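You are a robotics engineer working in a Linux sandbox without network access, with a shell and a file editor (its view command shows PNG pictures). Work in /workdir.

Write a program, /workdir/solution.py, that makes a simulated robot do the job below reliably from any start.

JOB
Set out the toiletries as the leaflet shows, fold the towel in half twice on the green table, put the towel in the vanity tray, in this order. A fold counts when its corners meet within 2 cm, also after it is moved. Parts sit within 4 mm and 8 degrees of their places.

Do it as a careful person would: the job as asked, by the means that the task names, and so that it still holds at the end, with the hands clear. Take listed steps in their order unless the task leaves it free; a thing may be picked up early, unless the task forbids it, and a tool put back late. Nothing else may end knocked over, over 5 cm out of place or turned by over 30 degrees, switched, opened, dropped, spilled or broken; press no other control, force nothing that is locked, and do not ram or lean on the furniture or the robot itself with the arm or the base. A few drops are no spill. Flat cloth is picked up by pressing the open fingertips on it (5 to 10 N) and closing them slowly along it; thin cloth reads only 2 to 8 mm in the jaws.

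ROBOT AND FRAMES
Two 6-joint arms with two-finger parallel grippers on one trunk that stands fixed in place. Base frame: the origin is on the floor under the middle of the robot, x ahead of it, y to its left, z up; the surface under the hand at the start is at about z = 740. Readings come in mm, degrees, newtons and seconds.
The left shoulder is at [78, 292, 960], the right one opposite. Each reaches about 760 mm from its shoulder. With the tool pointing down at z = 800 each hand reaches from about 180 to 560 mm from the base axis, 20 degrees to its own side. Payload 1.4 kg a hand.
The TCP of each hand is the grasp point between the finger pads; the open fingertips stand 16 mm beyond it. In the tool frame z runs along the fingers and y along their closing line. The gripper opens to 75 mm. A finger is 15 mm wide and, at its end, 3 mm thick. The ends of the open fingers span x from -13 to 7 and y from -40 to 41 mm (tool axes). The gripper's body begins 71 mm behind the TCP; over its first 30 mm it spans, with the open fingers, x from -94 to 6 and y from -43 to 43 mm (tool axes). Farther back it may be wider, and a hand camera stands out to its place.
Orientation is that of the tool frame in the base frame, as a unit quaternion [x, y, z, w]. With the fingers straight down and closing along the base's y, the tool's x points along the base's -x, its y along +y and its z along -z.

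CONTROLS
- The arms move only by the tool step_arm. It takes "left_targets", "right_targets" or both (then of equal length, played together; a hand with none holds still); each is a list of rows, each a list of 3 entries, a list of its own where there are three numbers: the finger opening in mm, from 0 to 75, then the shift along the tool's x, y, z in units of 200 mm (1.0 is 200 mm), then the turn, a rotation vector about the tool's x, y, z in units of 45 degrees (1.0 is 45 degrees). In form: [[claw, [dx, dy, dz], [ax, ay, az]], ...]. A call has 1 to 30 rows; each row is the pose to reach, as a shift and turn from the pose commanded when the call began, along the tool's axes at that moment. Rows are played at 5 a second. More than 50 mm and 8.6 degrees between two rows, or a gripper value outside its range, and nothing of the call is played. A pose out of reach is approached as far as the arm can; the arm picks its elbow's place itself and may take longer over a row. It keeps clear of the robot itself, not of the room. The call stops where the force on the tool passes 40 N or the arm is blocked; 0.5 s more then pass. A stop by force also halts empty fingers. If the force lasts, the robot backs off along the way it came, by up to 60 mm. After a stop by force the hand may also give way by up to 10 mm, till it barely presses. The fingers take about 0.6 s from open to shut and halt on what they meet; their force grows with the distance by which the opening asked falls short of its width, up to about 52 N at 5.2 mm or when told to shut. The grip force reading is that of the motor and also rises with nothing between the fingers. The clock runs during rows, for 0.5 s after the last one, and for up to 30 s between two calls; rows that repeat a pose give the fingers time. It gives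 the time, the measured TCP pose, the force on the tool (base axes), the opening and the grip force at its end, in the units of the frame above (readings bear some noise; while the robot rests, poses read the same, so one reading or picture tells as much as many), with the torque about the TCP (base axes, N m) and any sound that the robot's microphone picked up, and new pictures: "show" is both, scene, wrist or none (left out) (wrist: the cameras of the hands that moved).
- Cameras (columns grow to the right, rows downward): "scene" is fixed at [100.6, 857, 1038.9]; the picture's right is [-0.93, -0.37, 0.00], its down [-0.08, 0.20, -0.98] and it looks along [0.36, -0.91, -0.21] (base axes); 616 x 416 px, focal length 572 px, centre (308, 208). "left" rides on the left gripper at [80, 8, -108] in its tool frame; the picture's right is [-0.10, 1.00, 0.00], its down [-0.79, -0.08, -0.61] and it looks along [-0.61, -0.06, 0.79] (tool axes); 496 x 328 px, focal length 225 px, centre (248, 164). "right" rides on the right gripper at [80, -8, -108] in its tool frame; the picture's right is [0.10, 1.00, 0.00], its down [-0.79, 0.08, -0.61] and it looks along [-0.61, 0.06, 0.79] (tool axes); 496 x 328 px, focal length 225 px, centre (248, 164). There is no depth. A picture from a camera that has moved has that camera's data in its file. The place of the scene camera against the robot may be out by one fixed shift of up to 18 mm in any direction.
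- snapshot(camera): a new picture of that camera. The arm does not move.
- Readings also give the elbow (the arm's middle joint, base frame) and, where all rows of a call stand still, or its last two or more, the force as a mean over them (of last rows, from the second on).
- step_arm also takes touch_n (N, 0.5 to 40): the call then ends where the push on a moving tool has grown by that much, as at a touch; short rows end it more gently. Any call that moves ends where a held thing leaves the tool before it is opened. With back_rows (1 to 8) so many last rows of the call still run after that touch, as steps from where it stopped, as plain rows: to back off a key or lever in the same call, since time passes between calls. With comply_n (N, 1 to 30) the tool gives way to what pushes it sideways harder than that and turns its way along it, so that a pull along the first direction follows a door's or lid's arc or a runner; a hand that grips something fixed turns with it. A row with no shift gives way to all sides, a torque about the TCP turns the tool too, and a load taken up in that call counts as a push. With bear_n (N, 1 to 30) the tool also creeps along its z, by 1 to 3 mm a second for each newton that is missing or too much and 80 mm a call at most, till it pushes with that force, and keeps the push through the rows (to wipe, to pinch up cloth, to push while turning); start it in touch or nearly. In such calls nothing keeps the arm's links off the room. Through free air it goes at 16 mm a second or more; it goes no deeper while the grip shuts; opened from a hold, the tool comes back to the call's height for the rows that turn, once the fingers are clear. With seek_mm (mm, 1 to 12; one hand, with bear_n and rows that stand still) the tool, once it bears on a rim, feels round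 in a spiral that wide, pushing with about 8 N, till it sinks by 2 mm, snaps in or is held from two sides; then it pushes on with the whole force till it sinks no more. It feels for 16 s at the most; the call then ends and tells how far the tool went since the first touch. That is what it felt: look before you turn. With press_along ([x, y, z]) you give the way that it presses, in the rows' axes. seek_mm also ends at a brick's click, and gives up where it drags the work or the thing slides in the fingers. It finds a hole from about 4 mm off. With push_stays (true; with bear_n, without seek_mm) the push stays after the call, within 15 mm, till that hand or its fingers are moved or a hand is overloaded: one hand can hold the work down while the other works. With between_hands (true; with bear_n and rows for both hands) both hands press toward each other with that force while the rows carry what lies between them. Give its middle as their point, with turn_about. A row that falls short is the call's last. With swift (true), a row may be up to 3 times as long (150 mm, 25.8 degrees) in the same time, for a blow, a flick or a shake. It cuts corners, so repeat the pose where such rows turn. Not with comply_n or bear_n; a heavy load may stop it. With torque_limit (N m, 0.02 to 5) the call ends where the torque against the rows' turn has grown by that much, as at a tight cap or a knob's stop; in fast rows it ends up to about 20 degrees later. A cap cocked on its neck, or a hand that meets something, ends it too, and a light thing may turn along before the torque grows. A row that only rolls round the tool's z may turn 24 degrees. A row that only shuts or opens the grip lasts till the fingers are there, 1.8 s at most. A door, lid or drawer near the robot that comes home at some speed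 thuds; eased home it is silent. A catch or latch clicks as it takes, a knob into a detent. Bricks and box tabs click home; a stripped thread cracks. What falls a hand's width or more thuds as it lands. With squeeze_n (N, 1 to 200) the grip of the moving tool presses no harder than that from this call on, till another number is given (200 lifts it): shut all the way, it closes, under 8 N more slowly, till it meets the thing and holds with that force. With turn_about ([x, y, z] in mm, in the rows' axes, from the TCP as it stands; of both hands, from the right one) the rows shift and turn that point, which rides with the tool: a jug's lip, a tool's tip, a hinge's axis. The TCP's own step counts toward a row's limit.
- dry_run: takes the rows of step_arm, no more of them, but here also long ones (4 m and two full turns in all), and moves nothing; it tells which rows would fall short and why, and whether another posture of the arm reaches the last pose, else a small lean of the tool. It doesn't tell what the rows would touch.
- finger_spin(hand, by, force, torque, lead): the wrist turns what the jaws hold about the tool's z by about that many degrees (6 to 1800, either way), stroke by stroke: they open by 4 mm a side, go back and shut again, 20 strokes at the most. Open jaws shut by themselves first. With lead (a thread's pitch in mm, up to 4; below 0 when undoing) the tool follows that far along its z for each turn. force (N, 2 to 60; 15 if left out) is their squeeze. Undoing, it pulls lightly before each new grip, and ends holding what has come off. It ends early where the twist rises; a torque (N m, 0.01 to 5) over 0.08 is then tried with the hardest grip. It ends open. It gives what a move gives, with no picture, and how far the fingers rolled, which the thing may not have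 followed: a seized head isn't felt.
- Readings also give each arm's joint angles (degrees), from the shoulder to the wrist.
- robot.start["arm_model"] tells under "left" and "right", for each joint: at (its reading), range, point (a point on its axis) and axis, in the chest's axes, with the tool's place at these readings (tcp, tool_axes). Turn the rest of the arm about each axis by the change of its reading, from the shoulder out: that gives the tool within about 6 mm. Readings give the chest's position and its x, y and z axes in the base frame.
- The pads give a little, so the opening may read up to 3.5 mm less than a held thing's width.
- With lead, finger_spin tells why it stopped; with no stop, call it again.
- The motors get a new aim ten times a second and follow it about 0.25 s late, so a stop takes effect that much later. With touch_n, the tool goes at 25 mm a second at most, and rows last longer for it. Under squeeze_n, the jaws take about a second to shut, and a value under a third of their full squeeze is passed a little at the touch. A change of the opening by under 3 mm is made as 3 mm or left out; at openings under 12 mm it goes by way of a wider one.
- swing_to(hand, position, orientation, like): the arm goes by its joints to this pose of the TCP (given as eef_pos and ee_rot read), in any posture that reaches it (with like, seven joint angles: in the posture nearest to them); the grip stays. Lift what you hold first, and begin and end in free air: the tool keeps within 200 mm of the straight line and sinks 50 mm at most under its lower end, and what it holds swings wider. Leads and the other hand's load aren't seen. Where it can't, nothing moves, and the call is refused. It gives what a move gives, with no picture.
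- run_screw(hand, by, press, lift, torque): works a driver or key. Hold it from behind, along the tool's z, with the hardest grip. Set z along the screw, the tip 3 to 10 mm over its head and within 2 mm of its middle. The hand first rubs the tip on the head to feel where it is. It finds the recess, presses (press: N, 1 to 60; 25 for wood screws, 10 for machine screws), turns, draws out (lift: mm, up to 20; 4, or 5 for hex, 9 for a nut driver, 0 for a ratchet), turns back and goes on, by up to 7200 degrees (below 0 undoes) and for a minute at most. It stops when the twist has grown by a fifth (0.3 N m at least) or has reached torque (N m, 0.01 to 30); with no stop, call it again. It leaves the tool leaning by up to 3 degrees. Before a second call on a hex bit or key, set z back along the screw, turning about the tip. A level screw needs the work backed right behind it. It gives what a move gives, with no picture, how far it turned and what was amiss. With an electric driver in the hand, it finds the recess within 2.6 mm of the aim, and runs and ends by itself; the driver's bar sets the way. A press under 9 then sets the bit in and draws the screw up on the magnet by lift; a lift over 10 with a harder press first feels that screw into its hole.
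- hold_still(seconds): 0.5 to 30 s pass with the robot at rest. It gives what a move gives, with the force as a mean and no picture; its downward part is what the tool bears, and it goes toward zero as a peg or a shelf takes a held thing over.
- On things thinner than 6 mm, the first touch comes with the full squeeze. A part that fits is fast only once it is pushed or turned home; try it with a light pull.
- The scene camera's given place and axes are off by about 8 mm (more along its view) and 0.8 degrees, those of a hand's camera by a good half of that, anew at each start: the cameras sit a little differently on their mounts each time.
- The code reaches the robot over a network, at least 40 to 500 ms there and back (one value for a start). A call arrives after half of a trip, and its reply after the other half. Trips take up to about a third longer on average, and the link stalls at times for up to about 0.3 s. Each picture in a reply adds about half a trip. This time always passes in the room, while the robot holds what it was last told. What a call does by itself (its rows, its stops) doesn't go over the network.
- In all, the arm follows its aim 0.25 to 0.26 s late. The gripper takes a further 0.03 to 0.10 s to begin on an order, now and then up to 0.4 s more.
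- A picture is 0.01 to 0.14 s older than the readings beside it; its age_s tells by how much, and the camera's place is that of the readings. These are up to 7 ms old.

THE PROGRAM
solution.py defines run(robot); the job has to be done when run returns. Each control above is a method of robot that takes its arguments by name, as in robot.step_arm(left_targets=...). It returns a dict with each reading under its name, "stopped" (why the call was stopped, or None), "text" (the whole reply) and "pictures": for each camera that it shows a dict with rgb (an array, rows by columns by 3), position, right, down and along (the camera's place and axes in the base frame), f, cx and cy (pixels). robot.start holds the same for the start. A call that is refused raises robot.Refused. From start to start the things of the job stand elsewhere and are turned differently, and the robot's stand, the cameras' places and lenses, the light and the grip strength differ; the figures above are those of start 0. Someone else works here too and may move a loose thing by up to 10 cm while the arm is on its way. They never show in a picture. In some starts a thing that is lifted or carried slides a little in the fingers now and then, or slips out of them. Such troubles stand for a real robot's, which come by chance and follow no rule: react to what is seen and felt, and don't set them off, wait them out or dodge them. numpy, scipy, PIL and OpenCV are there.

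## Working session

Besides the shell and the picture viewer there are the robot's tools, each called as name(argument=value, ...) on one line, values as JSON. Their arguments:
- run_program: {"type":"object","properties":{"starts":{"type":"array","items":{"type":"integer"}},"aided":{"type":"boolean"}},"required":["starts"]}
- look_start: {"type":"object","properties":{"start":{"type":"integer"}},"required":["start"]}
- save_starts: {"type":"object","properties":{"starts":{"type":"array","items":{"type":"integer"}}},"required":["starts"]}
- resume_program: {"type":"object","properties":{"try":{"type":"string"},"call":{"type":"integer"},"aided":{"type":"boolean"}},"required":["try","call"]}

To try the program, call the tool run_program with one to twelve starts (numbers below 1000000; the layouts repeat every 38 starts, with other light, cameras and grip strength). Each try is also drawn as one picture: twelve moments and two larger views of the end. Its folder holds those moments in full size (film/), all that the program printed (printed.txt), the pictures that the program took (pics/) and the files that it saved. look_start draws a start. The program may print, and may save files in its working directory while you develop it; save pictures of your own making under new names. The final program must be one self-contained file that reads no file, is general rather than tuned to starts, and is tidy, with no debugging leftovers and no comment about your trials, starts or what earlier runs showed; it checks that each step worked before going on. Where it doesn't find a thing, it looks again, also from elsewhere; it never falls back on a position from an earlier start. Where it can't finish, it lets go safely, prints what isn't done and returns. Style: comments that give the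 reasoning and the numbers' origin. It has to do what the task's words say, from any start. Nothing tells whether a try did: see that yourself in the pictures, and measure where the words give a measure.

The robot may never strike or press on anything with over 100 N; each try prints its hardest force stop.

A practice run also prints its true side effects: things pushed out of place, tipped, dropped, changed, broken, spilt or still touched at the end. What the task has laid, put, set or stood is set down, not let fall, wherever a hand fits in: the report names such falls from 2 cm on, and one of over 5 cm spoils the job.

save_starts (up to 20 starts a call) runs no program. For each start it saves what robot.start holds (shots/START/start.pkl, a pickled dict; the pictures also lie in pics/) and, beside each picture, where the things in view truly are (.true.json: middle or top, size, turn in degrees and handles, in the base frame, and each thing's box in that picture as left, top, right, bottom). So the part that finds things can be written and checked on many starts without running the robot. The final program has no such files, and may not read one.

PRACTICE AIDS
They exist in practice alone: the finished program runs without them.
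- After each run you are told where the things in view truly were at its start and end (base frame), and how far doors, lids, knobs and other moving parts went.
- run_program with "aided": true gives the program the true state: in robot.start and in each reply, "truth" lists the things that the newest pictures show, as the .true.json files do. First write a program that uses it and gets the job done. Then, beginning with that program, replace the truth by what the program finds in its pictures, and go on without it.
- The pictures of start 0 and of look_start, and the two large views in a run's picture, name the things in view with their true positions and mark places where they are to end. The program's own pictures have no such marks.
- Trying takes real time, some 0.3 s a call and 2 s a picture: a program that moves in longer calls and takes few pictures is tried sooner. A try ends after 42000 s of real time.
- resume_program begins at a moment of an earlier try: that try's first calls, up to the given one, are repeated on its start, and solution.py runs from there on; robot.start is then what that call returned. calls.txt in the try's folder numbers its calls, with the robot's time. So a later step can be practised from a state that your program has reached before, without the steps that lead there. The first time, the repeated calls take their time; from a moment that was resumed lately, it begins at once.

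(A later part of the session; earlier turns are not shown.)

```bash
cd /workdir && wc -l src/*.py && cat src/60_towel.py | head -420
```

```text
    93 src/00_head.py
   315 src/10_arm.py
    86 src/20_view.py
   289 src/30_tray.py
   199 src/40_room.py
   170 src/50_items.py
   359 src/55_setout.py
   671 src/60_towel.py
    27 src/70_run.py
   162 src/dev.py
  2371 total
# ---------------------------------------------------------------- the towel

# The towel's outline as the hand cameras measure it: flat, folded once, and twice with its bulging crease.
SIZE, STRIP, PACKET = np.array([[395.0, 277.0], [395.0, 143.0], [214.0, 148.0]])
CLOTH, PRESSED = 5.5, 3.5  # a layer's thickness, loose and under a fingertip
ONE_LAYER = 5.2  # the fingers read less than this on an edge or a loop of one layer, and about 8 on two
OUTERS, SWING = (1.5, 2, 1), 0  #dbg
PINCH = np.array([2.0, 0.0, TIP])  # where the shut fingertips meet the table (tool axes)
HEM = 22.0  # an edge is held this far from its corners: a finger's width and some room for error
HANG = 265.0  # the towel's width, less what is between the fingers

# Ways to pinch the cloth: how far inside the edge the inner finger comes down, the opening, and how many layers lie
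# under the inner and the outer finger. With less depth an edge slides out; with more, a loop is drawn in beside it.
Grip = namedtuple("Grip", "depth jaws inner outer")
SHEET, DOUBLE, CREASE = Grip(21, 43, 1, 0), Grip(30, 50, 2, 0), Grip(38, 58, 4, 0)
UPPER_EDGE, LOOP = Grip(21, 43, 2, 1.5), Grip(66, 36, 2, 2)


class Undone(Failure):
    """A fold is not good, so the towel has to be opened again."""


def strain(arm, points, nearest, farthest):
    """A cost for working outside these distances from the shoulder, or close to the robot's plinth."""
    radius, plinth = norm((points - arm.base)[..., :2]), norm(np.maximum(points - PLINTH, 0))
    return (np.maximum(nearest - radius, 0) ** 2 / 100 + np.maximum(radius - farthest, 0) ** 2 / 400
            + np.maximum(75 - plinth, 0) ** 2 / 8)


class Outline:
    """The towel as seen from above: what no picture shows to be bare table."""

    def __init__(self, room, views, around, in_tray=False):
        self.views, self.chart = views, Chart(around[:2] - 420, around[:2] + 420, 2.0)
        cells = at(self.chart.cells, TRAY_TOP if in_tray else TABLE_Z + CLOTH)
        seen = sum(view.sample(view.free, cells) > 0.9 for view in views)
        bare = sum(view.sample(view.table(4) | (in_tray & view.wood()), cells) > 0.5 for view in views)
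        rest = (bare <= 0.3 * seen) & (room.chart.read(room.table if in_tray else room.bare, cells) > 3)
        rest &= room.tray.to_own(cells)[..., 1] > BAY_MIDDLE[1] - BAY_HALF[1] - 10
        self.mask = largest(ndimage.binary_opening(rest & (seen > 0), np.ones((13, 13))))
        self.mask = ndimage.binary_dilation(self.mask, iterations=30,
                                            mask=ndimage.binary_opening(rest & (seen > 0), iterations=1))
        self.mask = ndimage.binary_fill_holes(self.mask)
        self.points = cells[self.mask]
        self.middle = self.points.mean(0)
        self.cover = len(self.points) * self.chart.step ** 2 / SIZE.prod()
        ring = max(cv2.findContours(self.mask.astype(np.uint8), cv2.RETR_EXTERNAL, cv2.CHAIN_APPROX_NONE)[0], key=len)
        ring = ndimage.gaussian_filter1d(cells[ring[:, 0, 1], ring[:, 0, 0]], 1.2, axis=0, mode="wrap")
        way = np.r_[0, np.cumsum(norm(np.diff(ring, axis=0)))]
        # The rim runs anticlockwise in steps of 4 mm.
        self.rim = rim = between(ring, np.interp(np.arange(0, way[-1], 4), way, np.arange(len(way))))
        self.normals = np.cross(unit(np.roll(rim, -2, 0) - np.roll(rim, 2, 0)), UP)
        self.bends = wrap(bearing(np.roll(rim, -9, 0) - np.roll(rim, -2, 0))
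                          - bearing(np.roll(rim, 2, 0) - np.roll(rim, 9, 0)))

    def frame(self, size):
        """The rectangle of this size that holds the outline and shares most edge with it: corners, anticlockwise
        and starting with a long side."""
        shifts, best = np.arange(-120, 121, 2.0), []
        for yaw in np.arange(0, 180, 1.5):
            axes = turn(yaw * UP)[:, :2]
            own = ((self.rim - self.middle) @ axes)[..., None] - shifts
            out = np.abs(own) - size[:, None] / 2
            facing = np.sign(own) * (self.normals @ axes)[..., None] > 0.96
            score = (facing / (1 + (out / 6) ** 2) - np.clip(out - 6, 0, 20) / 10).sum(0) - 0.1 * np.abs(shifts)
            best.append((score.max(1).sum(), yaw, *shifts[score.argmax(1)]))
        _, yaw, *shift = max(best)
        return self.middle + (shift + size / 2 * [[-1, -1], [1, -1], [1, 1], [-1, 1]]) @ turn(yaw * UP)[:, :2].T

    def girth(self, point, way):
        """The mean width of a band of 60 mm that crosses the towel at a point with this bearing."""
        return (np.abs((self.points - point) @ heading(way + 90)) < 30).sum() * self.chart.step ** 2 / 60


def best_match(view, probes, signs):
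    """Of sets of points that should show cloth (sign 1) or what it lies on (-1), the index of the one that does so best."""
    cloth = cv2.GaussianBlur(view.free * np.where(view.table(4) | view.wood(), -1.0, 1.0), (0, 0), 1.0)
    scores = view.sample(cloth, probes) @ signs
    best = np.unravel_index(scores.argmax(), scores.shape)
    view.score = scores[best] / len(signs), view.sample(view.free, probes[best]).mean()  #dbg
    if scores[best] < 0.55 * max(view.sample(view.free, probes[best]).sum(), 0.6 * len(signs)):
        note("  no match", np.array(view.score))  #dbg
        raise Failure("the towel's edge is not where it should be")
    return best


def sharpen_corner(view, corner, inward):
    """Where a square corner of cloth on the bare table lies, from a guess of it and of its diagonal's bearing."""
    leg = grid(np.arange(8, 60, 6), [-5, -3, -1, 1, 3, 5]).reshape(-1, 2)
    probes, signs = at(np.r_[leg, leg[:, ::-1]], 0.0), np.tile(np.sign(leg[:, 1]), 2)
    for step, count in ((2.5, 20), (0.6, 5)):
        places = at(corner[:2] + grid(*[step * np.arange(-count, count + 1)] * 2).reshape(-1, 2), TABLE_Z + CLOTH / 2)
        yaws = inward + step * np.arange(-6, 7, 2)
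        i, j = best_match(view, places[:, None, None] + probes @ turn(np.outer(45 - yaws, UP)), signs)
        corner, inward = places[i], yaws[j]
    note("  corner", view.arm.name, corner, inward, np.array(view.score))  #dbg
    return corner


def sharpen_edge(view, point, inward):
    """Where an edge of cloth on the bare table lies, from a guess of a point of it and the bearing across it."""
    probes = at(grid([-7, -5, -3, -1, 1, 3, 5, 7], np.arange(-24, 25, 6)).reshape(-1, 2), CLOTH)
    places = point + np.outer(np.arange(-35, 35, 0.5), heading(inward))
    return places[best_match(view, places[:, None] + probes @ turn(-inward * UP), np.sign(probes[:, 0]))]


def top_inset(view, corner, inward, layers):
    """The way from this corner of the outline to the top layer's corner. Seen from outside, each layer's edge
    is a step from dark to bright; the innermost step along either side is the top layer's."""
    depths = np.arange(-4.0, 50)
    leg = at(grid(np.arange(24, 52, 3), depths), 0.0)
    points = at(corner + np.array([leg, leg[..., [1, 0, 2]]]) @ turn((45 - inward) * UP), TABLE_Z + layers * CLOTH + 2)
    light = view.sample(np.log(cv2.GaussianBlur(view.light, (0, 0), 0.8) + 10), points)
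    steps = ndimage.gaussian_filter(light, (0, 0.5, 1), (0, 0, 1)) - ndimage.gaussian_filter(light, (0, 0.5, 5), (0, 0, 1))
    sharp = (steps > 0.04) & (ndimage.minimum_filter1d(view.sample(view.free, points), 11) > 0.9)
    return at(np.median((sharp * depths).max(2), 1)[::-1], 0.0) @ turn((45 - inward) * UP)


def line(left, right, depth=0.0):
    """The middle of a line that far inside an edge with these ends, and the bearing across it."""
    inward = bearing(left - right) - 90
    return at((left + right) / 2, TABLE_Z) + depth * heading(inward), inward


def over(point, inward, *steps):
    """Stations for a hold, from steps (forth, up, tilt) that count from a point."""
    return [(point + forth * heading(inward) + up * UP, inward, *tilt) for forth, up, *tilt in steps]


class Hold:
    """One or both hands on an edge of the towel. They are led by a point on the line that they grip and by the
    bearing `inward`, across the edge, in which the cloth lay from it at first."""

    def __init__(self, room, grip, places, *stations):
        """`places` tells how far to the left of the point each arm grips. Of the two ways in which a hand can be
        turned, it takes the one that suits all stations (point, inward)."""
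        self.room, self.body, self.grip, self.places, self.hung = room, room.body, grip, places, False
        self.tilt = np.degrees(np.arcsin((grip.inner - grip.outer) * PRESSED / grip.jaws))  # both fingertips then bear
        self.sags, self.pitches = dict.fromkeys(places, 0.0), {}
        self.turns = {arm: min((90, -90), key=lambda side: max(
            abs(wrap(inward + side - bearing(self.spot(arm, point, inward) - arm.base))) for point, inward in stations))
            for arm in places}

    def spot(self, arm, point, inward):
        return point + self.places[arm] * heading(inward + 90) + self.sags[arm] * UP

    def pose(self, arm, point, inward, tilt=0.0, gap=0.0):
        """The hand's place, axes and pitch along the edge. A tilt of the fingers toward `inward` only bends the
        cloth, while any other turn twists it. Open fingers keep exactly to the tilt."""
        leans = [0] if gap else np.arange(-80, 81, 8)
        off, pitch, lean = grid([-16, -8, 0, 8, 16], np.arange(-20, 61, 5), leans).reshape(-1, 3).T
        R = turn(np.outer(-self.tilt - tilt - lean, heading(inward + 90))) @ tool(inward + self.turns[arm] + off, pitch)
        p = self.spot(arm, point, inward) - R @ PINCH
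        twist = 1.5 * np.abs(pitch - self.pitches[arm]) if self.pitches else 0.7 * np.abs(pitch)
        for elbow in (58, 42, 0) if point[2] < TABLE_Z + 70 else (0,):  # a nearly straight arm is hard to steer
            best = self.room.best_pose(arm, p, R, 2 * np.abs(off) + 0.6 * np.abs(lean) + twist, gap, ["arms"], 5.0, elbow)
            if best is not None:
                self.info = (off[best], pitch[best], lean[best])  #dbg
                return p[best], R[best], pitch[best]
        raise Failure("a part of the towel is out of reach")

    def reaches(self, stations):
        try:
            return all(self.pose(arm, *station) for station in stations for arm in self.places)
        except Failure:
            return False

    def hover(self, point, inward):
        """Open the hands over their places and look."""
        for arm in self.places:
            p, R, _ = self.pose(arm, point - self.grip.jaws / 2 * heading(inward), inward, gap=self.grip.jaws)
            self.room.travel(arm, p + 75 * UP, R)
            self.body.grip(arm, self.grip.jaws, squeeze_n=200)
        return [self.body.look(arm) for arm in self.places]

    def pinch(self, point, inward):
        """The inner finger holds the cloth down while the outer one sweeps the edge up against it."""
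        jaws, height = self.grip.jaws, self.grip.inner * PRESSED
        across = heading(inward) * np.cos(np.radians(self.tilt)) + UP * np.sin(np.radians(self.tilt))
        poses = {arm: self.pose(arm, point + height * UP, inward, gap=jaws) for arm in self.places}
        felt = dict.fromkeys(poses, 0.0)
        for heights in (35, -8), (14, 2):  # the first touch tells the true height: 5 mm of error are 4 N of pressure
            self.body.move_all({arm: [(p - jaws / 2 * across + (felt[arm] + z) * UP, R) for z in heights]
                                for arm, (p, R, _) in poses.items()}, speed=60)
            if heights[1] < 0:
                felt = {arm: (arm.pose()[0] - p + jaws / 2 * across)[2] for arm, (p, _, _) in poses.items()}
        gaps = np.r_[jaws, np.linspace(jaws, 0, 18), 0, 0]
        for _ in range(4):
            try:
                self.body.track({arm: (arm.solve(p + felt[arm] * UP - gaps[:, None] / 2 * across, R, arm.q)[0], gaps)
                                 for arm, (p, R, _) in poses.items()}, press=5.5)
                break
            except Slipped:  # the cloth gives way between the pads as it rises: go on from there
                opening = max(arm.opening for arm in poses)
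                gaps = np.r_[opening, opening, gaps[gaps < opening], 0]
        for arm, (p, _, pitch) in poses.items():  # an arm that reaches far is truly lower than it reads
            self.sags[arm], self.pitches[arm] = arm.pose()[0][2] - p[2] + height, pitch
            note("  pinch", arm.name, (arm.pose()[0] - p) @ turn(inward * UP), "gap", arm.opening, arm.force, "pitch", pitch, "felt", felt[arm])  #dbg
        self.check()

    def check(self):
        if min(arm.opening for arm in self.places) < 1.2:
            raise Slipped("the towel is not in the fingers")

    def lead(self, stations, speed=100.0):
        """Go through (point, inward) or (point, inward, tilt)."""
        self.body.move_all({arm: [self.pose(arm, *station)[:2] for station in stations] for arm in self.places}, speed)
        for arm in self.places: note("  led", arm.name, (arm.pose()[0] - self.pose(arm, *stations[-1])[0]) @ turn(stations[-1][1] * UP), np.array(self.info), "gap", arm.opening)  #dbg
        self.check()

    def let_go(self, outward, share=1.0):
        """Open toward the side on which the edge is to fall, or by a share of that where there is little room, and rise."""
        poses, way, self.places = {arm: arm.pose() for arm in self.places}, share * heading(outward), {}
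        self.body.move_all({arm: [(p + 4 * UP + 12 * way, R, 24), (p + 22 * UP + 25 * way, R, 24 + 20 * share)]
                            for arm, (p, R) in poses.items()}, speed=25)
        self.body.move_all({arm: [(p + 85 * UP + 25 * way, R)] for arm, (p, R) in poses.items()})


class Towel:
    """Spreads the towel, folds it and brings it into the tray. It lies to the left of the tray, so the left arm does
    what takes one hand."""

    def __init__(self, room):
        self.room, self.body, self.arm = room, room.body, room.body.left
        hidden = (room.bare > 10) & (room.seen > 1) & (room.green <= 0.2 * room.seen)
        self.middle = at(room.chart.cells.reshape(-1, 2)[room.chart.depth(hidden).argmax()], TABLE_Z)
        self.folds, self.creased, self.hold, self.site = 0, False, None, None
        self.axis = None  # once it is folded twice, the bearing from the second crease to the open end

    def put_away(self):
        """Take the steps in turn. Each begins with a look at what the one before has left."""
        refolds = 0
        for _ in range(20):
            try:
                (self.first_fold, self.second_fold, self.stow)[self.folds]()
                if self.folds == 2:
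                    return
                self.folds += 1
            except Failure as failure:
                note("FAILED", self.folds, failure)  #dbg
                self.set_down()
                if isinstance(failure, Undone):
                    self.folds, refolds = 0, refolds + 1
                if refolds > 3:
                    raise
        raise Failure("the towel could not be handled")

    def survey(self, distance=430, in_tray=False):
        """Take pictures until each part of the towel's surroundings shows in two of them."""
        arm = self.room.nearer_arm(self.middle) if in_tray else self.arm
        self.room.make_way(arm)
        if arm.gap:
            self.body.grip(arm, 0)
        views = [self.room.look_at(arm, self.middle, distance) or self.body.look(arm)]
        while True:
            outline = Outline(self.room, views, self.middle, in_tray)
            spots = (outline.rim + 25 * outline.normals)[::8]
            lack = np.maximum(2 - sum(view.sample(view.free, spots) > 0.9 for view in views), 0)
            if len(views) > 5 or (lack.max() < 2 and lack.mean() < 0.2):
                break
            views.append(self.room.look_over(views[0], spots, lack ** 2))
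        if self.room.tray_astray(views):
            self.room.look_at_tray()
            self.room.make_way(arm)
            outline = Outline(self.room, views, self.middle, in_tray)
        self.middle = outline.middle
        shot(self.room, outline)  #dbg
        return outline

    def draw_back(self):
        """Draw the heap away from the toiletries, in case it covers one."""
        start = at(self.survey().middle, TABLE_Z + 3)
        ends = start + 130 * heading(self.room.tray.yaw + np.array([90, 65, 115, 40]))
        self.slide(np.linspace(start, ends[self.within_reach(ends).argmax()], 3))

    def choose_site(self):
        """Where both hands fold best: the middle of the folded towel's open edge, and the bearing across it."""
        tray = self.room.tray
        x, y, yaw = grid(np.arange(-235, 40, 10), np.arange(300, 640, 10), np.arange(-50, 31, 5)).reshape(-1, 3).T
        places = tray.to_room(at(np.c_[x, y], TABLE_Z))
        strip = at(np.array([[0, 1], [0, -1], [1, -1], [1, 1]]) * SIZE[::-1] / 2, 0.0)
        corners = places[:, None] + strip @ turn(np.outer(-yaw, UP))
        spine = np.linspace(corners[:, 1:3].mean(1), corners[:, ::3].mean(1), 5)  # the way of the second fold
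        cost = (20 * self.off_table(corners, np.array([55, 55, 25, 25, 55, 55, 55, 25]))
                + strain(self.body.left, corners, 280, 450).sum(1) + strain(self.body.left, spine, 290, 900).sum(0)
                + strain(self.body.right, corners[:, 1:3], 280, np.array([440, 520])).sum(1))
        for i in np.argsort(cost)[:300:3]:
            site = places[i], yaw[i]
            if Hold(self.room, SHEET, self.span(SIZE[0], 15), site).reaches(over(*site, (-10, 11), (0, HANG + 45), (170, 115))):
                note("site", *site, tray.to_own(site[0]), cost[i], cost.min())  #dbg
                return site
        raise Failure("there is no room on the table to fold the towel")

    def off_table(self, corners, margin):
        marks = np.concatenate([corners, (corners + np.roll(corners, 1, -2)) / 2], -2)
        return (np.maximum(margin - self.room.chart.read(self.room.bare, marks), 0) ** 2 / 80).sum(-1)

    def awkwardness(self, corners):
        """For the two long sides of rectangles: how hard it is for both hands to take them by their ends."""
        left, right = corners[..., ::2, :], corners[..., 1::2, :]
        askew = wrap(bearing(left - right) - 90 - self.site[1])
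        return strain(self.body.left, left, 250, 470) + strain(self.body.right, right, 250, 530) + askew ** 2 / 200

    def misplacement(self, corners, care):
        """How badly rectangles lie: off the bare table or, as far as that is of concern yet, where the arms work poorly."""
        return self.off_table(corners, 30) / 2 + 6 * care * (np.sqrt(9 + self.awkwardness(corners).min(-1)) - 3)

    def best_stroke(self, outline, corners, tired, care):
        """The straight stroke (from, to) that promises to open most of what the outline lacks of its frame."""
        ways, middle = heading(np.arange(0, 360, 15.0)), outline.middle
        lack = np.maximum((corners @ ways.T).max(0) - (outline.rim @ ways.T).max(0) - 6, 0)
        ends = (outline.rim @ ways.T).argmax(0)
        sharp = ndimage.maximum_filter1d(outline.bends, 5, mode="wrap")[ends] > 75
        inner = outline.points[outline.chart.depth(outline.mask)[outline.mask] > 20]
        inner = inner[self.within_reach(inner)]
        ahead, aside = (inner - middle) @ ways.T, (inner - middle) @ np.cross(ways, UP).T
        which = np.tile(np.repeat(np.arange(len(ways)), 5), 2)
        start = inner[np.repeat(np.r_[ahead.argmax(0), (ahead - np.abs(aside)).argmax(0)], 5)]
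        way = heading(bearing(start - middle) + np.tile([-50, -25, 0, 25, 50], 2 * len(ways)))
        pushed = np.maximum((outline.rim @ way.T).max(0) - (start * way).sum(1) - 50, 0)
        centre, turned, unrolled = np.tile(middle, (len(start), 1)), np.zeros(len(start)), 0.0
        best = (-np.inf, None, None)
        for length in np.arange(20, 341, 20.0):
            # A sheet dragged at one point turns as a body would whose radius of gyration is 130 mm.
            lever = start + (length - 10) * way - centre
            spin = np.cross(lever, 20 * way) / (130 ** 2 + norm(lever)[:, None] ** 2)
            shift = 20 * way - np.cross(spin, lever)
            centre, turned = centre + shift, turned + np.degrees(spin[:, 2])
            # What is tucked under at the trailing side sticks to the table and unrolls at half the speed.
            outward = heading(bearing(ways) + turned[:, None])
            moves = shift[:, None] + np.cross(spin[:, None], 180 * outward)
            back = -(moves * outward).sum(2)
            unrolled = unrolled + back / 2 * (back > 0.8 * norm(moves))
            gain = np.minimum(lack, np.maximum(unrolled - 15, 0)).sum(1) / 4
            gain += np.minimum(lack[which], length / 2) * np.where(sharp[which], 1.0, 0.2) * (pushed < 20)
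            gain *= np.prod([1 - 0.7 * np.maximum(way @ old, 0) ** 8 for old in tired] or [1], 0)
            after = centre[:, None] + (corners - middle) @ turn(turned[:, None] * UP).transpose(0, 2, 1)
            worth = gain - self.misplacement(after, care) - 0.2 * pushed - 0.02 * length
            worth[~self.within_reach(start + length * way)] = -np.inf
            i = worth.argmax()
            if worth[i] > best[0]:
                best = worth[i], start[i], start[i] + length * way[i]
                why = gain[i], self.misplacement(corners, care), self.misplacement(after, care)[i], pushed[i], turned[i]  #dbg
        note("stroke", np.array(why), "lack", lack.max())  #dbg
        return best[0] + self.misplacement(corners, care), best[1], best[2]

    def within_reach(self, points):
        radius = norm((points - self.arm.base)[..., :2])
        return (radius > 210) & (radius < 630) & (self.room.chart.read(self.room.bare, points) > 30)

    def near_side(self, corners):
        """The left and right end of a rectangle's handier long side."""
        return corners.reshape(2, 2, 3)[self.awkwardness(corners).argmin()]

    def spread(self):
        """Stroke the towel until it lies flat with a long side in reach, and return that side's ends. Where strokes
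        lead nowhere, lift it and lay it down anew. Tucks at the far side do no harm: they fall out when it hangs."""
        tired, widest, plucks = [], 0.0, 0
        for count in range(40):
            outline = self.survey()
            corners = outline.frame(SIZE)
            for a, b in zip(corners, np.roll(corners, 1, 0)): mark(a, (255, 255, 255), to=b)  #dbg
            ends = self.near_side(corners)
            note("misses", norm(ends[:, None] - outline.rim).min(1))  #dbg
            flat = norm(ends[:, None] - outline.rim).min(1).max() < 12 and outline.cover > 0.93
            if flat or outline.cover > widest + 0.03:
                tired, widest = [], outline.cover
            worth, start, end = self.best_stroke(outline, corners, tired[-3:], 1.0 if flat else 0.5 ** len(tired))
            if flat and worth < 5 + count and self.can_take(ends):
                note("SPREAD", ends)  #dbg
                return ends
            # The part of the near side that is a plain edge, short of anything turned in at its ends.
            way = unit(ends[0] - ends[1])
            along = (outline.rim - ends[1])[norm(np.cross(outline.rim - ends[1], way)) < 12] @ way
            along = np.array([along.max(initial=0), along.min(initial=SIZE[0])])
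            inner = ends[1] + np.outer(along + np.clip(along - [SIZE[0], 0], -20, 20), way)
            try:
                if len(tired) > 2 and outline.cover > 0.8 and along[0] - along[1] > 290 and self.can_shake(inner):
                    widest = 0.0
                    self.shake_out(inner)
                elif len(tired) > 7 or self.creased:
                    widest, plucks = 0.0, plucks + 1
                    self.pluck(outline, plucks - 1)
                else:
                    mark(start, (0, 255, 255), "%.0f" % worth, to=end)  #dbg
                    tired, self.middle = tired + [unit(end - start)], corners.mean(0) + 0.7 * (end - start)
                    self.slide(at(np.linspace(start, end, 3), TABLE_Z + 3))
            except Failure as failure:  #dbg
                note("spread:", failure); self.set_down()  #dbg
            except Failure:
                self.set_down()
        raise Undone("the towel could not be spread out")

    def slide(self, points, turned=0.0, gap=26.0):
        """Lay the fingertips lightly on the cloth and take it along through these points, turning it so far."""
        arm, pitch, turns = self.arm, np.arange(0, 76, 4), np.linspace(-turned / 2, turned / 2, len(points))
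        for off in (0, 15, -15, 30, -30, 50, -50):
            poses = []
            for point, yaw in zip(points, bearing(points.mean(0) - arm.base) + off + turns):
                R = tool(yaw, pitch)
                best = self.room.best_pose(arm, point - R @ PINCH, R, pitch, gap, margin=6.0, elbow=36)
                poses += [] if best is None else [(point - R[best] @ PINCH, R[best])]
            if len(poses) == len(points):
                break
        else:
            raise Failure("a part of the towel is out of reach")
        p, R = poses[0]
        self.room.travel(arm, p + 90 * UP, R)
        self.body.move(arm, (p + 60 * UP, R, gap), (p, R), speed=90)
        self.body.move(arm, *poses[1:], speed=90, press=2.0)
        note("  slid", arm.pose()[0] - poses[-1][0], arm.force)  #dbg
        p, R = arm.pose()
        self.body.move(arm, (at(p, TABLE_Z + 120), R))

    def span(self, length, shift=0.0):
        """The hands' places for a hold near both ends of an edge."""
        return {self.body.left: shift + length / 2 - HEM, self.body.right: shift - length / 2 + HEM}

    def two_handed(self, ends, grip=None):
        return Hold(self.room, grip or SHEET, self.span(norm(ends[0] - ends[1])), line(*ends), self.site)
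```

```bash
cd /workdir && cat src/00_head.py src/10_arm.py; cat build.py
```

```text
"""Set out the toiletries, fold the towel twice and lay it in the vanity tray.

Lengths are in mm and angles in degrees, in the base frame unless said otherwise.
"""
from collections import namedtuple
from contextlib import suppress

import cv2
import numpy as np
from scipy import ndimage
from scipy.spatial.transform import Rotation

TABLE_Z = 740.0
UP = np.array([0.0, 0.0, 1.0])
OPEN = 75.0
TIP = 16.0  # the fingertips stand this far beyond the TCP


class Failure(Exception):
    """A step did not work."""


class Slipped(Failure):
    """The hand has lost what it held."""


# ---------------------------------------------------------------- geometry

def turn(degrees):
    """Rotation matrices for rotation vectors."""
    return Rotation.from_rotvec(np.radians(degrees)).as_matrix()


def turn_of(matrix):
    """Rotation vectors for rotation matrices."""
    return np.degrees(Rotation.from_matrix(matrix).as_rotvec())


def tool(yaw, pitch=0.0, roll=0.0):
    """Tool axes. With no pitch the fingers point down and the camera looks
    toward `yaw`; pitch swings the fingertips out that way."""
    angles = np.stack(np.broadcast_arrays(yaw, -np.asarray(pitch), roll), -1)
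    return Rotation.from_euler("ZYX", angles, degrees=True).as_matrix() @ np.diag([-1.0, 1.0, -1.0])


def align(a, b):
    """The smallest rotation that turns the unit vector a into b."""
    axis = np.cross(a, b)
    return turn(unit(axis) * np.degrees(np.arctan2(norm(axis), np.dot(a, b))))


def heading(yaw):
    """Level unit vectors."""
    yaw = np.radians(yaw)
    return np.stack([np.cos(yaw), np.sin(yaw), 0 * yaw], -1)


def bearing(v):
    return np.degrees(np.arctan2(v[..., 1], v[..., 0]))


def wrap(angle, period=360.0):
    return (angle + period / 2) % period - period / 2


def norm(v):
    return np.linalg.norm(v, axis=-1)


def unit(v):
    return v / (norm(v)[..., None] + 1e-9)


def at(xy, z):
    """The given points, moved to height z."""
    xy = np.asarray(xy, float)[..., :2]
    return np.concatenate([xy, np.broadcast_to(z, xy.shape[:-1])[..., None]], -1)


def grid(*axes):
    return np.stack(np.meshgrid(*axes, indexing="ij"), -1)


def between(rows, places):
    """Rows read off at fractional places."""
    return np.stack([np.interp(places, np.arange(len(rows)), column) for column in np.transpose(rows)], -1)


def apply(R, v):
    """R @ v for stacks of matrices and vectors."""
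    return np.einsum("...ij,...j->...i", R, v)


# ---------------------------------------------------------------- the arms

# A joint trails its command by this much, as friction holds it against its soft drive.
DRAG = np.array([0.26, 0.72, 0.55, 0.48, 0.38, 0.33])
# The drives' stiffness, N mm per degree.
STIFFNESS = np.array([1300.0, 1300.0, 1300.0, 250.0, 250.0, 250.0])
# Half the play between motor and link. Gravity takes it up in the three pitch joints.
PLAY = np.array([0.12, 0.0, 0.0, 0.0, 0.08, 0.0])
# Hand drawn in before its own shoulder, fingers down, high over the table.
PARKED = np.array([0.0, 2.0, 98.0, 80.0, 90.0, 0.0])
# What the arm's controller keeps the hand out of: a column under each shoulder, and the plate
# that both stand on (its upper front corner).
COLUMN_RADIUS, COLUMN_TOP, PLINTH = 70.0, 960.0, np.array([163.0, 425.0, 858.0])
# The corners of the open fingertips that stand highest in a hand picture (tool axes).
TIP_MARKS = np.array([[7.0, -39.25, 14.0], [7.0, 39.25, 14.0]])


class Arm:
    """Kinematics of one arm, as read and as calibrated, and its present state."""

    def __init__(self, name, start):
        model, picture = start["arm_model"][name], start["pictures"][name]
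        chest, axes = np.array(start["chest position"]), np.array(start["chest axes"])
        self.name = name
        self.joints = [i for i, axis in enumerate(model["axis"]) if np.any(axis)]
        self.q0 = np.array(model["at"])[self.joints]
        self.low, self.high = np.array(model["range"])[self.joints].T
        self.points = np.array(model["point"])[self.joints] @ axes + chest
        self.axes = unit(np.array(model["axis"])[self.joints] @ axes)
        self.p0 = np.array(model["tcp"]) @ axes + chest
        self.R0 = turn(turn_of((np.array(model["tool_axes"]) @ axes).T))
        self.eye = self.R0.T @ (picture["position"] - self.p0)
        self.eye_axes = self.R0.T @ camera_axes(picture)
        self.base = self.points[0]
        # Joint offsets (6), shift of the whole arm (3), the camera's turn (3) and shift (3) on its mount.
        self.errors = np.zeros(15)
        self.q = self.q0.copy()
        self.command = self.q0.copy()
        self.slack = np.zeros(6)
        self.gap = self.opening = OPEN  # as asked and as read
        self.force = np.zeros(3)
        self.white = table_colour(picture["rgb"])

    def chain(self, q):
        """TCP, tool axes, joint points and joint axes for rows of joint angles."""
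        q = np.atleast_2d(q)
        R, t, points, axes = np.tile(np.eye(3), (len(q), 1, 1)), 0.0, [], []
        for i in range(6):
            points.append(R @ self.points[i] + t)
            axes.append(R @ self.axes[i])
            R = R @ turn(np.outer(q[:, i] - self.q0[i], self.axes[i]))
            t = points[i] - R @ self.points[i]
        return R @ self.p0 + t, R @ self.R0, np.stack(points, 1), np.stack(axes, 1)

    def jacobian(self, q):
        """Shift of the TCP and turn of the tool per degree of each joint."""
        p, _, points, axes = self.chain(q)
        return np.concatenate([np.radians(np.cross(axes, p[:, None] - points)), axes], 2).transpose(0, 2, 1)

    def lean(self, q):
        """What to add to the commands for each newton that the hand is to press down."""
        return -np.degrees(self.jacobian(q)[:, 2]) / STIFFNESS

    def pose(self, q=None):
        """Where the hand truly is at these motor angles (by default, now)."""
        q = self.q + self.slack if q is None else q
        links = q + self.errors[:6]
        links[..., 1] += 0.25 * np.sin(np.radians(q[..., 1]))  # the arm bends as it leans out
        p, R = self.chain(links)[:2]
        p = p + self.errors[6:9]
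        return (p, R) if q.ndim > 1 else (p[0], R[0])

    def mount(self):
        """The camera's true place and axes in the tool frame."""
        return self.eye + self.errors[12:], turn(self.errors[9:12]) @ self.eye_axes

    def camera(self, p, R):
        eye, axes = self.mount()
        return p + R @ eye, R @ axes

    def solve(self, p, R, seed=None, margin=2.0):
        """Motor angles that truly bring the hand to the poses, and whether they do."""
        single = np.ndim(p) == 1 and np.ndim(R) == 2
        n = max(len(np.atleast_2d(p)), R.size // 9)
        p, R = np.broadcast_to(p, (n, 3)), np.broadcast_to(R, (n, 3, 3))
        if seed is None:
            seed = np.tile([0.0, 25.0, 80.0, 50.0, 90.0, 0.0], (n, 1))
            azimuth = bearing(p + R @ [-44.0, 0.0, -167.0] - self.base)  # of the wrist's middle
            seed[:, 0] = self.axes[0, 2] * azimuth
            seed[:, 5] = self.axes[0, 2] * wrap(azimuth + 90 - bearing(R[:, :, 1]))
        q, miss = self.converge(np.broadcast_to(seed, (n, 6)), p, R, 3.0, margin)
        reached = miss < 0.5
        if not reached.all():  # then the place matters more than the tilt
            q[~reached] = self.converge(q[~reached], p[~reached], R[~reached], 0.3, margin)[0]
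        reached &= self.elbow_room(q) > 2 * margin
        return (q[0], reached[0]) if single else (q, reached)

    def elbow_room(self, q):
        """For rows of angles, how far the hand stays from the robot's own body."""
        (p, R), balls = self.chain(q)[:2], hand_balls(60.0)
        centres = p[:, None] + balls[:, :3] @ R.transpose(0, 2, 1)
        column = norm(at(centres - self.base, np.maximum(centres[..., 2] - COLUMN_TOP, 0))) - COLUMN_RADIUS
        plinth = norm(np.maximum(np.maximum(centres, centres * [1, -1, 1]) - PLINTH, 0))
        return (np.minimum(column, plinth) - balls[:, 3]).min(1)

    def converge(self, q, p, R, mm_per_degree, margin):
        """Damped Newton steps within the joints' ranges. Returns the angles and what they miss by."""
        weight = np.repeat([1, mm_per_degree], 3)
        low, high = self.low + margin, self.high - margin
        low[2] = 20 + margin  # the elbow is straight at 14 degrees
        for _ in range(14):
            now_p, now_R = self.pose(q)
            miss = np.c_[p - now_p, turn_of(R @ now_R.transpose(0, 2, 1))] * weight
            if np.abs(miss).max() < 0.01:
                break
            J = self.jacobian(q + self.errors[:6]) * weight[:, None]
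            for _ in range(2):  # the second time without the joints that push against their stops
                Jt = J.transpose(0, 2, 1)
                step = np.linalg.solve(Jt @ J + 0.02 * np.eye(6), Jt @ miss[..., None])[..., 0]
                J = J * ~(((q <= low) & (step < 0)) | ((q >= high) & (step > 0)))[:, None]
            q = np.clip(q + step / np.maximum(1, np.abs(step).max(1, keepdims=True) / 25), low, high)
        return np.array(q), norm(miss)

    def read(self, reply):
        """Take over a reply. Joints are read to 0.1 degrees, a millimetre at the
        hand; the finer reading of the TCP sharpens them."""
        q = np.array(reply[self.name + "_joint angles"])[self.joints]
        J = self.jacobian(q)[0, :3]
        miss = reply[self.name + "_eef_pos"] - self.chain(q)[0][0]
        self.follow(q + np.linalg.solve(J.T @ J + 10 * np.eye(6), J.T @ miss))
        self.opening = reply[self.name + "_finger_gap"]
        self.force = np.array(reply[self.name + "_wrist_force"])

    def follow(self, q):
        self.slack = np.clip(self.slack - (q - self.q), -PLAY, PLAY)
        self.q = q


def hand_balls(gap):
    """Balls (x, y, z, radius in tool axes) that fill out the fingers, the gripper and its camera."""
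    finger = [(0, 2, 10, 6), (0, 4, -5, 7), (-14, 4, -5, 7), (-3, 7, -24, 11), (-26, 7, -24, 11),
              (-8, 11, -50, 16), (-40, 10, -52, 16), (-78, 8, -62, 16)]
    balls = [(x, side * (gap / 2 + y), z, r) for x, y, z, r in finger for side in (-1, 1)]
    balls += [(x, y, -84, 22) for x in (-16, -44, -74) for y in (-24, 24)]
    balls += [(-44, 0, -130, 38), (-44, 0, -185, 38), (-100, 0, -185, 48),
              (10, 0, -120, 10), (35, 0, -120, 10), (60, 0, -120, 10), (88, 0, -118, 17)]
    return np.array(balls, float)


class Body:
    """Moves the arms and takes their pictures."""

    def __init__(self, robot):
        self.robot = robot
        self.left, self.right = self.arms = [Arm(name, robot.start) for name in ("left", "right")]

    def call(self, control, **arguments):
        reply = getattr(self.robot, control)(**arguments)
        for arm in self.arms:
            arm.read(reply)
        return reply

    def anchor(self, arm):
        """Rows count from the commanded pose, which no reading gives. Command the present pose
        outright, so that it is known from here on."""
        p, R = self.chain_pose(arm)
        like = np.zeros(7)
        like[arm.joints] = arm.command = arm.q.copy()
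        try:
            self.call("swing_to", hand=arm.name, position=p.tolist(),
                      orientation=Rotation.from_matrix(R).as_quat().tolist(), like=like.tolist())
        except self.robot.Refused as refusal:  #dbg
            note("anchor refused", refusal)  #dbg
        except self.robot.Refused:
            pass  # the reading is then the best guess

    @staticmethod
    def chain_pose(arm):
        p, R = arm.chain(arm.q)[:2]
        return p[0], R[0]

    def play(self, tracks, **options):
        """Send rows of commanded joint angles and openings, {arm: (angles, gaps)}."""
        tracks, before = split_long_rows(tracks), {arm: arm.gap for arm in tracks}
        for first in range(0, max(len(angles) for angles, _ in tracks.values()), 30):
            targets = {}
            for arm, (angles, gaps) in tracks.items():
                angles, gaps = angles[first:first + 30], gaps[first:first + 30]
                p, R = arm.chain(np.r_[[arm.command], angles])[:2]
                shifts, turns = (p[1:] - p[0]) @ R[0] / 200, turn_of(R[0].T @ R[1:]) / 45
                targets[arm.name + "_targets"] = [[float(np.clip(g, 0, OPEN)), s.tolist(), t.tolist()]
                                                  for g, s, t in zip(gaps, shifts, turns)]
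            reply = self.call("step_arm", **targets, **options)
            for arm, (angles, _) in tracks.items():
                arm.command, arm.gap = angles[:first + 30][-1], targets[arm.name + "_targets"][-1][0]
            if reply["stopped"]:
                note("STOPPED", reply["stopped"])  #dbg
                for arm in tracks:
                    self.anchor(arm)
                    if before[arm] > 0:  # the fingers have halted too
                        arm.gap = arm.opening
                raise (Slipped if "left the tool" in reply["stopped"] else Failure)(reply["stopped"])
            for arm in tracks:
                if arm.name + " hand out of reach" in reply["text"]:
                    short = norm(arm.pose(arm.command)[0] - arm.pose()[0])
                    self.anchor(arm)
                    if short > 15:
                        raise Failure("the %s arm did not get to its goal" % arm.name)

    def track(self, tracks, press=0.0, **options):
        """Lead the joints along rows of angles, commanding each ahead by its drag."""
        commands = {}
        for arm, (angles, gaps) in tracks.items():
            lead, leads = np.clip(arm.command - arm.q, -DRAG, DRAG), []
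            for q in angles:
                lead = np.clip(lead + 12 * (q - arm.q), -DRAG, DRAG)
                leads.append(lead)
                arm.follow(q)
            commands[arm] = (angles + leads + press * arm.lean(angles), gaps)
        self.play(commands, **options)

    def move_all(self, paths, speed=150.0, **options):
        """Move hands together in straight lines through {arm: [(p, R) or (p, R, gap), ...]}."""
        knots, spans = {}, 1e-3
        for arm, path in paths.items():
            p, R = (np.array([now] + [knot[i] for knot in path]) for i, now in enumerate(arm.pose()))
            gaps = [arm.gap]
            for knot in path:
                gaps.append(knot[2] if len(knot) > 2 else gaps[-1])
            turns = turn_of(R[1:] @ R[:-1].transpose(0, 2, 1))
            knots[arm] = p, R, turns, gaps
            spans = np.maximum(spans, np.maximum(norm(np.diff(p, axis=0)) / speed, norm(turns) / 30))
        share = timing(spans)
        leg = np.minimum(share.astype(int), len(spans) - 1)
        part = (share - leg)[:, None]
        tracks = {}
        for arm, (p, R, turns, gaps) in knots.items():
            angles, reached = arm.solve(p[leg] + part * (p[leg + 1] - p[leg]), turn(part * turns[leg]) @ R[leg], arm.q)
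            if norm(arm.pose(angles)[0] - p[leg] - part * (p[leg + 1] - p[leg])).max() > 2: note("unreached rows", arm.name, int((~reached).sum()), len(reached), p[-1])  #dbg
            tracks[arm] = angles, np.interp(share, np.arange(len(gaps)), gaps)
        self.track(tracks, **options)

    def move(self, arm, *path, **options):
        self.move_all({arm: path}, **options)

    def swing(self, goals, speed=190.0):
        """Move by the joints to {arm: angles}, or through rows of them. That stays in reach all the way."""
        stops, spans = {arm: np.vstack([arm.q, q]) for arm, q in goals.items()}, 1e-3
        for arm, q in stops.items():
            p, R = arm.pose(between(q, np.linspace(0, len(q) - 1, 10 * len(q) - 9)))
            steps = np.maximum(norm(np.diff(p, axis=0)) / speed, norm(turn_of(R[1:] @ R[:-1].transpose(0, 2, 1))) / 32)
            spans = np.maximum(spans, 10 * steps.reshape(-1, 10).max(1))
        self.track({arm: (between(q, timing(spans)), arm.gap) for arm, q in stops.items()})

    def nudge(self, arm, tip, goal):
        """A small step of a point of the tool toward a goal. Any joint that turns back sticks and then jumps, so
        only the shoulder and the wrist are used: on the way down they keep their direction."""
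        (p, R), J, fine = arm.pose(), arm.jacobian(arm.q)[0], [1, 3, 4]
        step, lead = np.zeros(6), arm.command - arm.q
        step[fine] = np.linalg.solve((J[:3] + np.radians(np.cross(J[3:].T, R @ tip)).T)[:, fine], goal - p - R @ tip)
        pull = np.sign(step) * np.clip(np.sign(step) * lead, 0.7 * DRAG, 1.3 * DRAG)
        lead = np.where(np.abs(step) > 0.09, step + pull, np.clip(lead, -0.5 * DRAG, 0.5 * DRAG))
        self.play({arm: ((arm.q + lead)[None], arm.gap)})
        p, R = arm.pose()
        return p + R @ tip

    def lower(self, arm, tip, goal):
        """Let a point of the tool down to a goal, in steps so short that the soft arm presses with 3 N at most.
        Returns where the point has got to."""
        step = np.clip(-2.5 * arm.jacobian(arm.q)[0, 2] @ arm.lean(arm.q)[0], 4, 9)
        halts, point = 0, arm.pose()[0] + arm.pose()[1] @ tip
        while halts < 2 and point[2] > goal[2] + 0.5:
            before, point = point, self.nudge(arm, tip, at(goal, max(point[2] - step, goal[2] - 2.5)))
            halts += point[2] > before[2] - 1.2
            note("    lower", point - goal)  #dbg
        return point

    def grip(self, arm, gap, rows=1, press=0.0, **options):
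        """Work the fingers, over that many rows, with the arm at rest or first made to press down (N)."""
        gaps = np.r_[[arm.gap] * (2 if press else 0), np.linspace(arm.gap, gap, rows + 1)[1:]]
        leans = np.outer(np.linspace(0.7, 1, len(gaps)), press * arm.lean(arm.q))
        self.play({arm: (arm.command + leans, gaps)}, **options)

    def lift_hands(self):
        for arm in self.arms:
            p, R = arm.pose()
            if p[2] < TABLE_Z + 90:
                with suppress(Failure):  # then it has risen as far as it can
                    self.move(arm, (at(p, TABLE_Z + 130), R), speed=100)

    def look(self, arm):
        self.call("hold_still", seconds=0.5)  # a picture is older than its pose, so the arm must be at rest
        return View(arm, self.robot.snapshot(camera=arm.name)["pictures"][arm.name])


def split_long_rows(tracks):
    """Put in rows wherever a step would come near the limit of 50 mm and 8.6 degrees."""
    rows, parts = {}, 1
    for arm, (angles, gaps) in tracks.items():
        rows[arm] = np.c_[np.r_[[arm.command], angles], np.r_[arm.gap, np.broadcast_to(gaps, len(angles))]]
        p, R = arm.chain(rows[arm][:, :6])[:2]
        sizes = np.maximum(norm(np.diff(p, axis=0)) / 48, norm(turn_of(R[1:] @ R[:-1].transpose(0, 2, 1))) / 7.6)
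        parts = np.maximum(parts, np.ceil(sizes).astype(int))
    for arm, r in rows.items():
        rows[arm] = np.concatenate([np.linspace(a, b, n + 1)[1:] for a, b, n in zip(r, r[1:], parts)])
    return {arm: (r[:, :6], r[:, 6]) for arm, r in rows.items()}


def timing(spans):
    """How far along legs of these durations (s) each row is, easing in and out over two rows."""
    ends = np.r_[0, np.cumsum(spans)]
    steps = np.convolve(np.ones(int(np.ceil(5 * ends[-1]))), [1, 2, 1])
    return np.interp(np.cumsum(steps) / steps.sum() * ends[-1], ends, np.arange(len(ends)))


"""build.py [exp file] | build.py final"""
import sys,glob
arg=sys.argv[1] if len(sys.argv)>1 else None
src=''.join(open(f).read() for f in sorted(glob.glob('/workdir/src/[0-9]*.py')))
if arg=='final':
    src=''.join(l for l in src.splitlines(True) if not l.rstrip().endswith('#dbg')).rstrip()+'\n'
else:
    if arg: src+=open(arg).read()
    src+=open('/workdir/src/dev.py').read()
compile(src,'solution.py','exec')
open('/workdir/solution.py','w').write(src)
```

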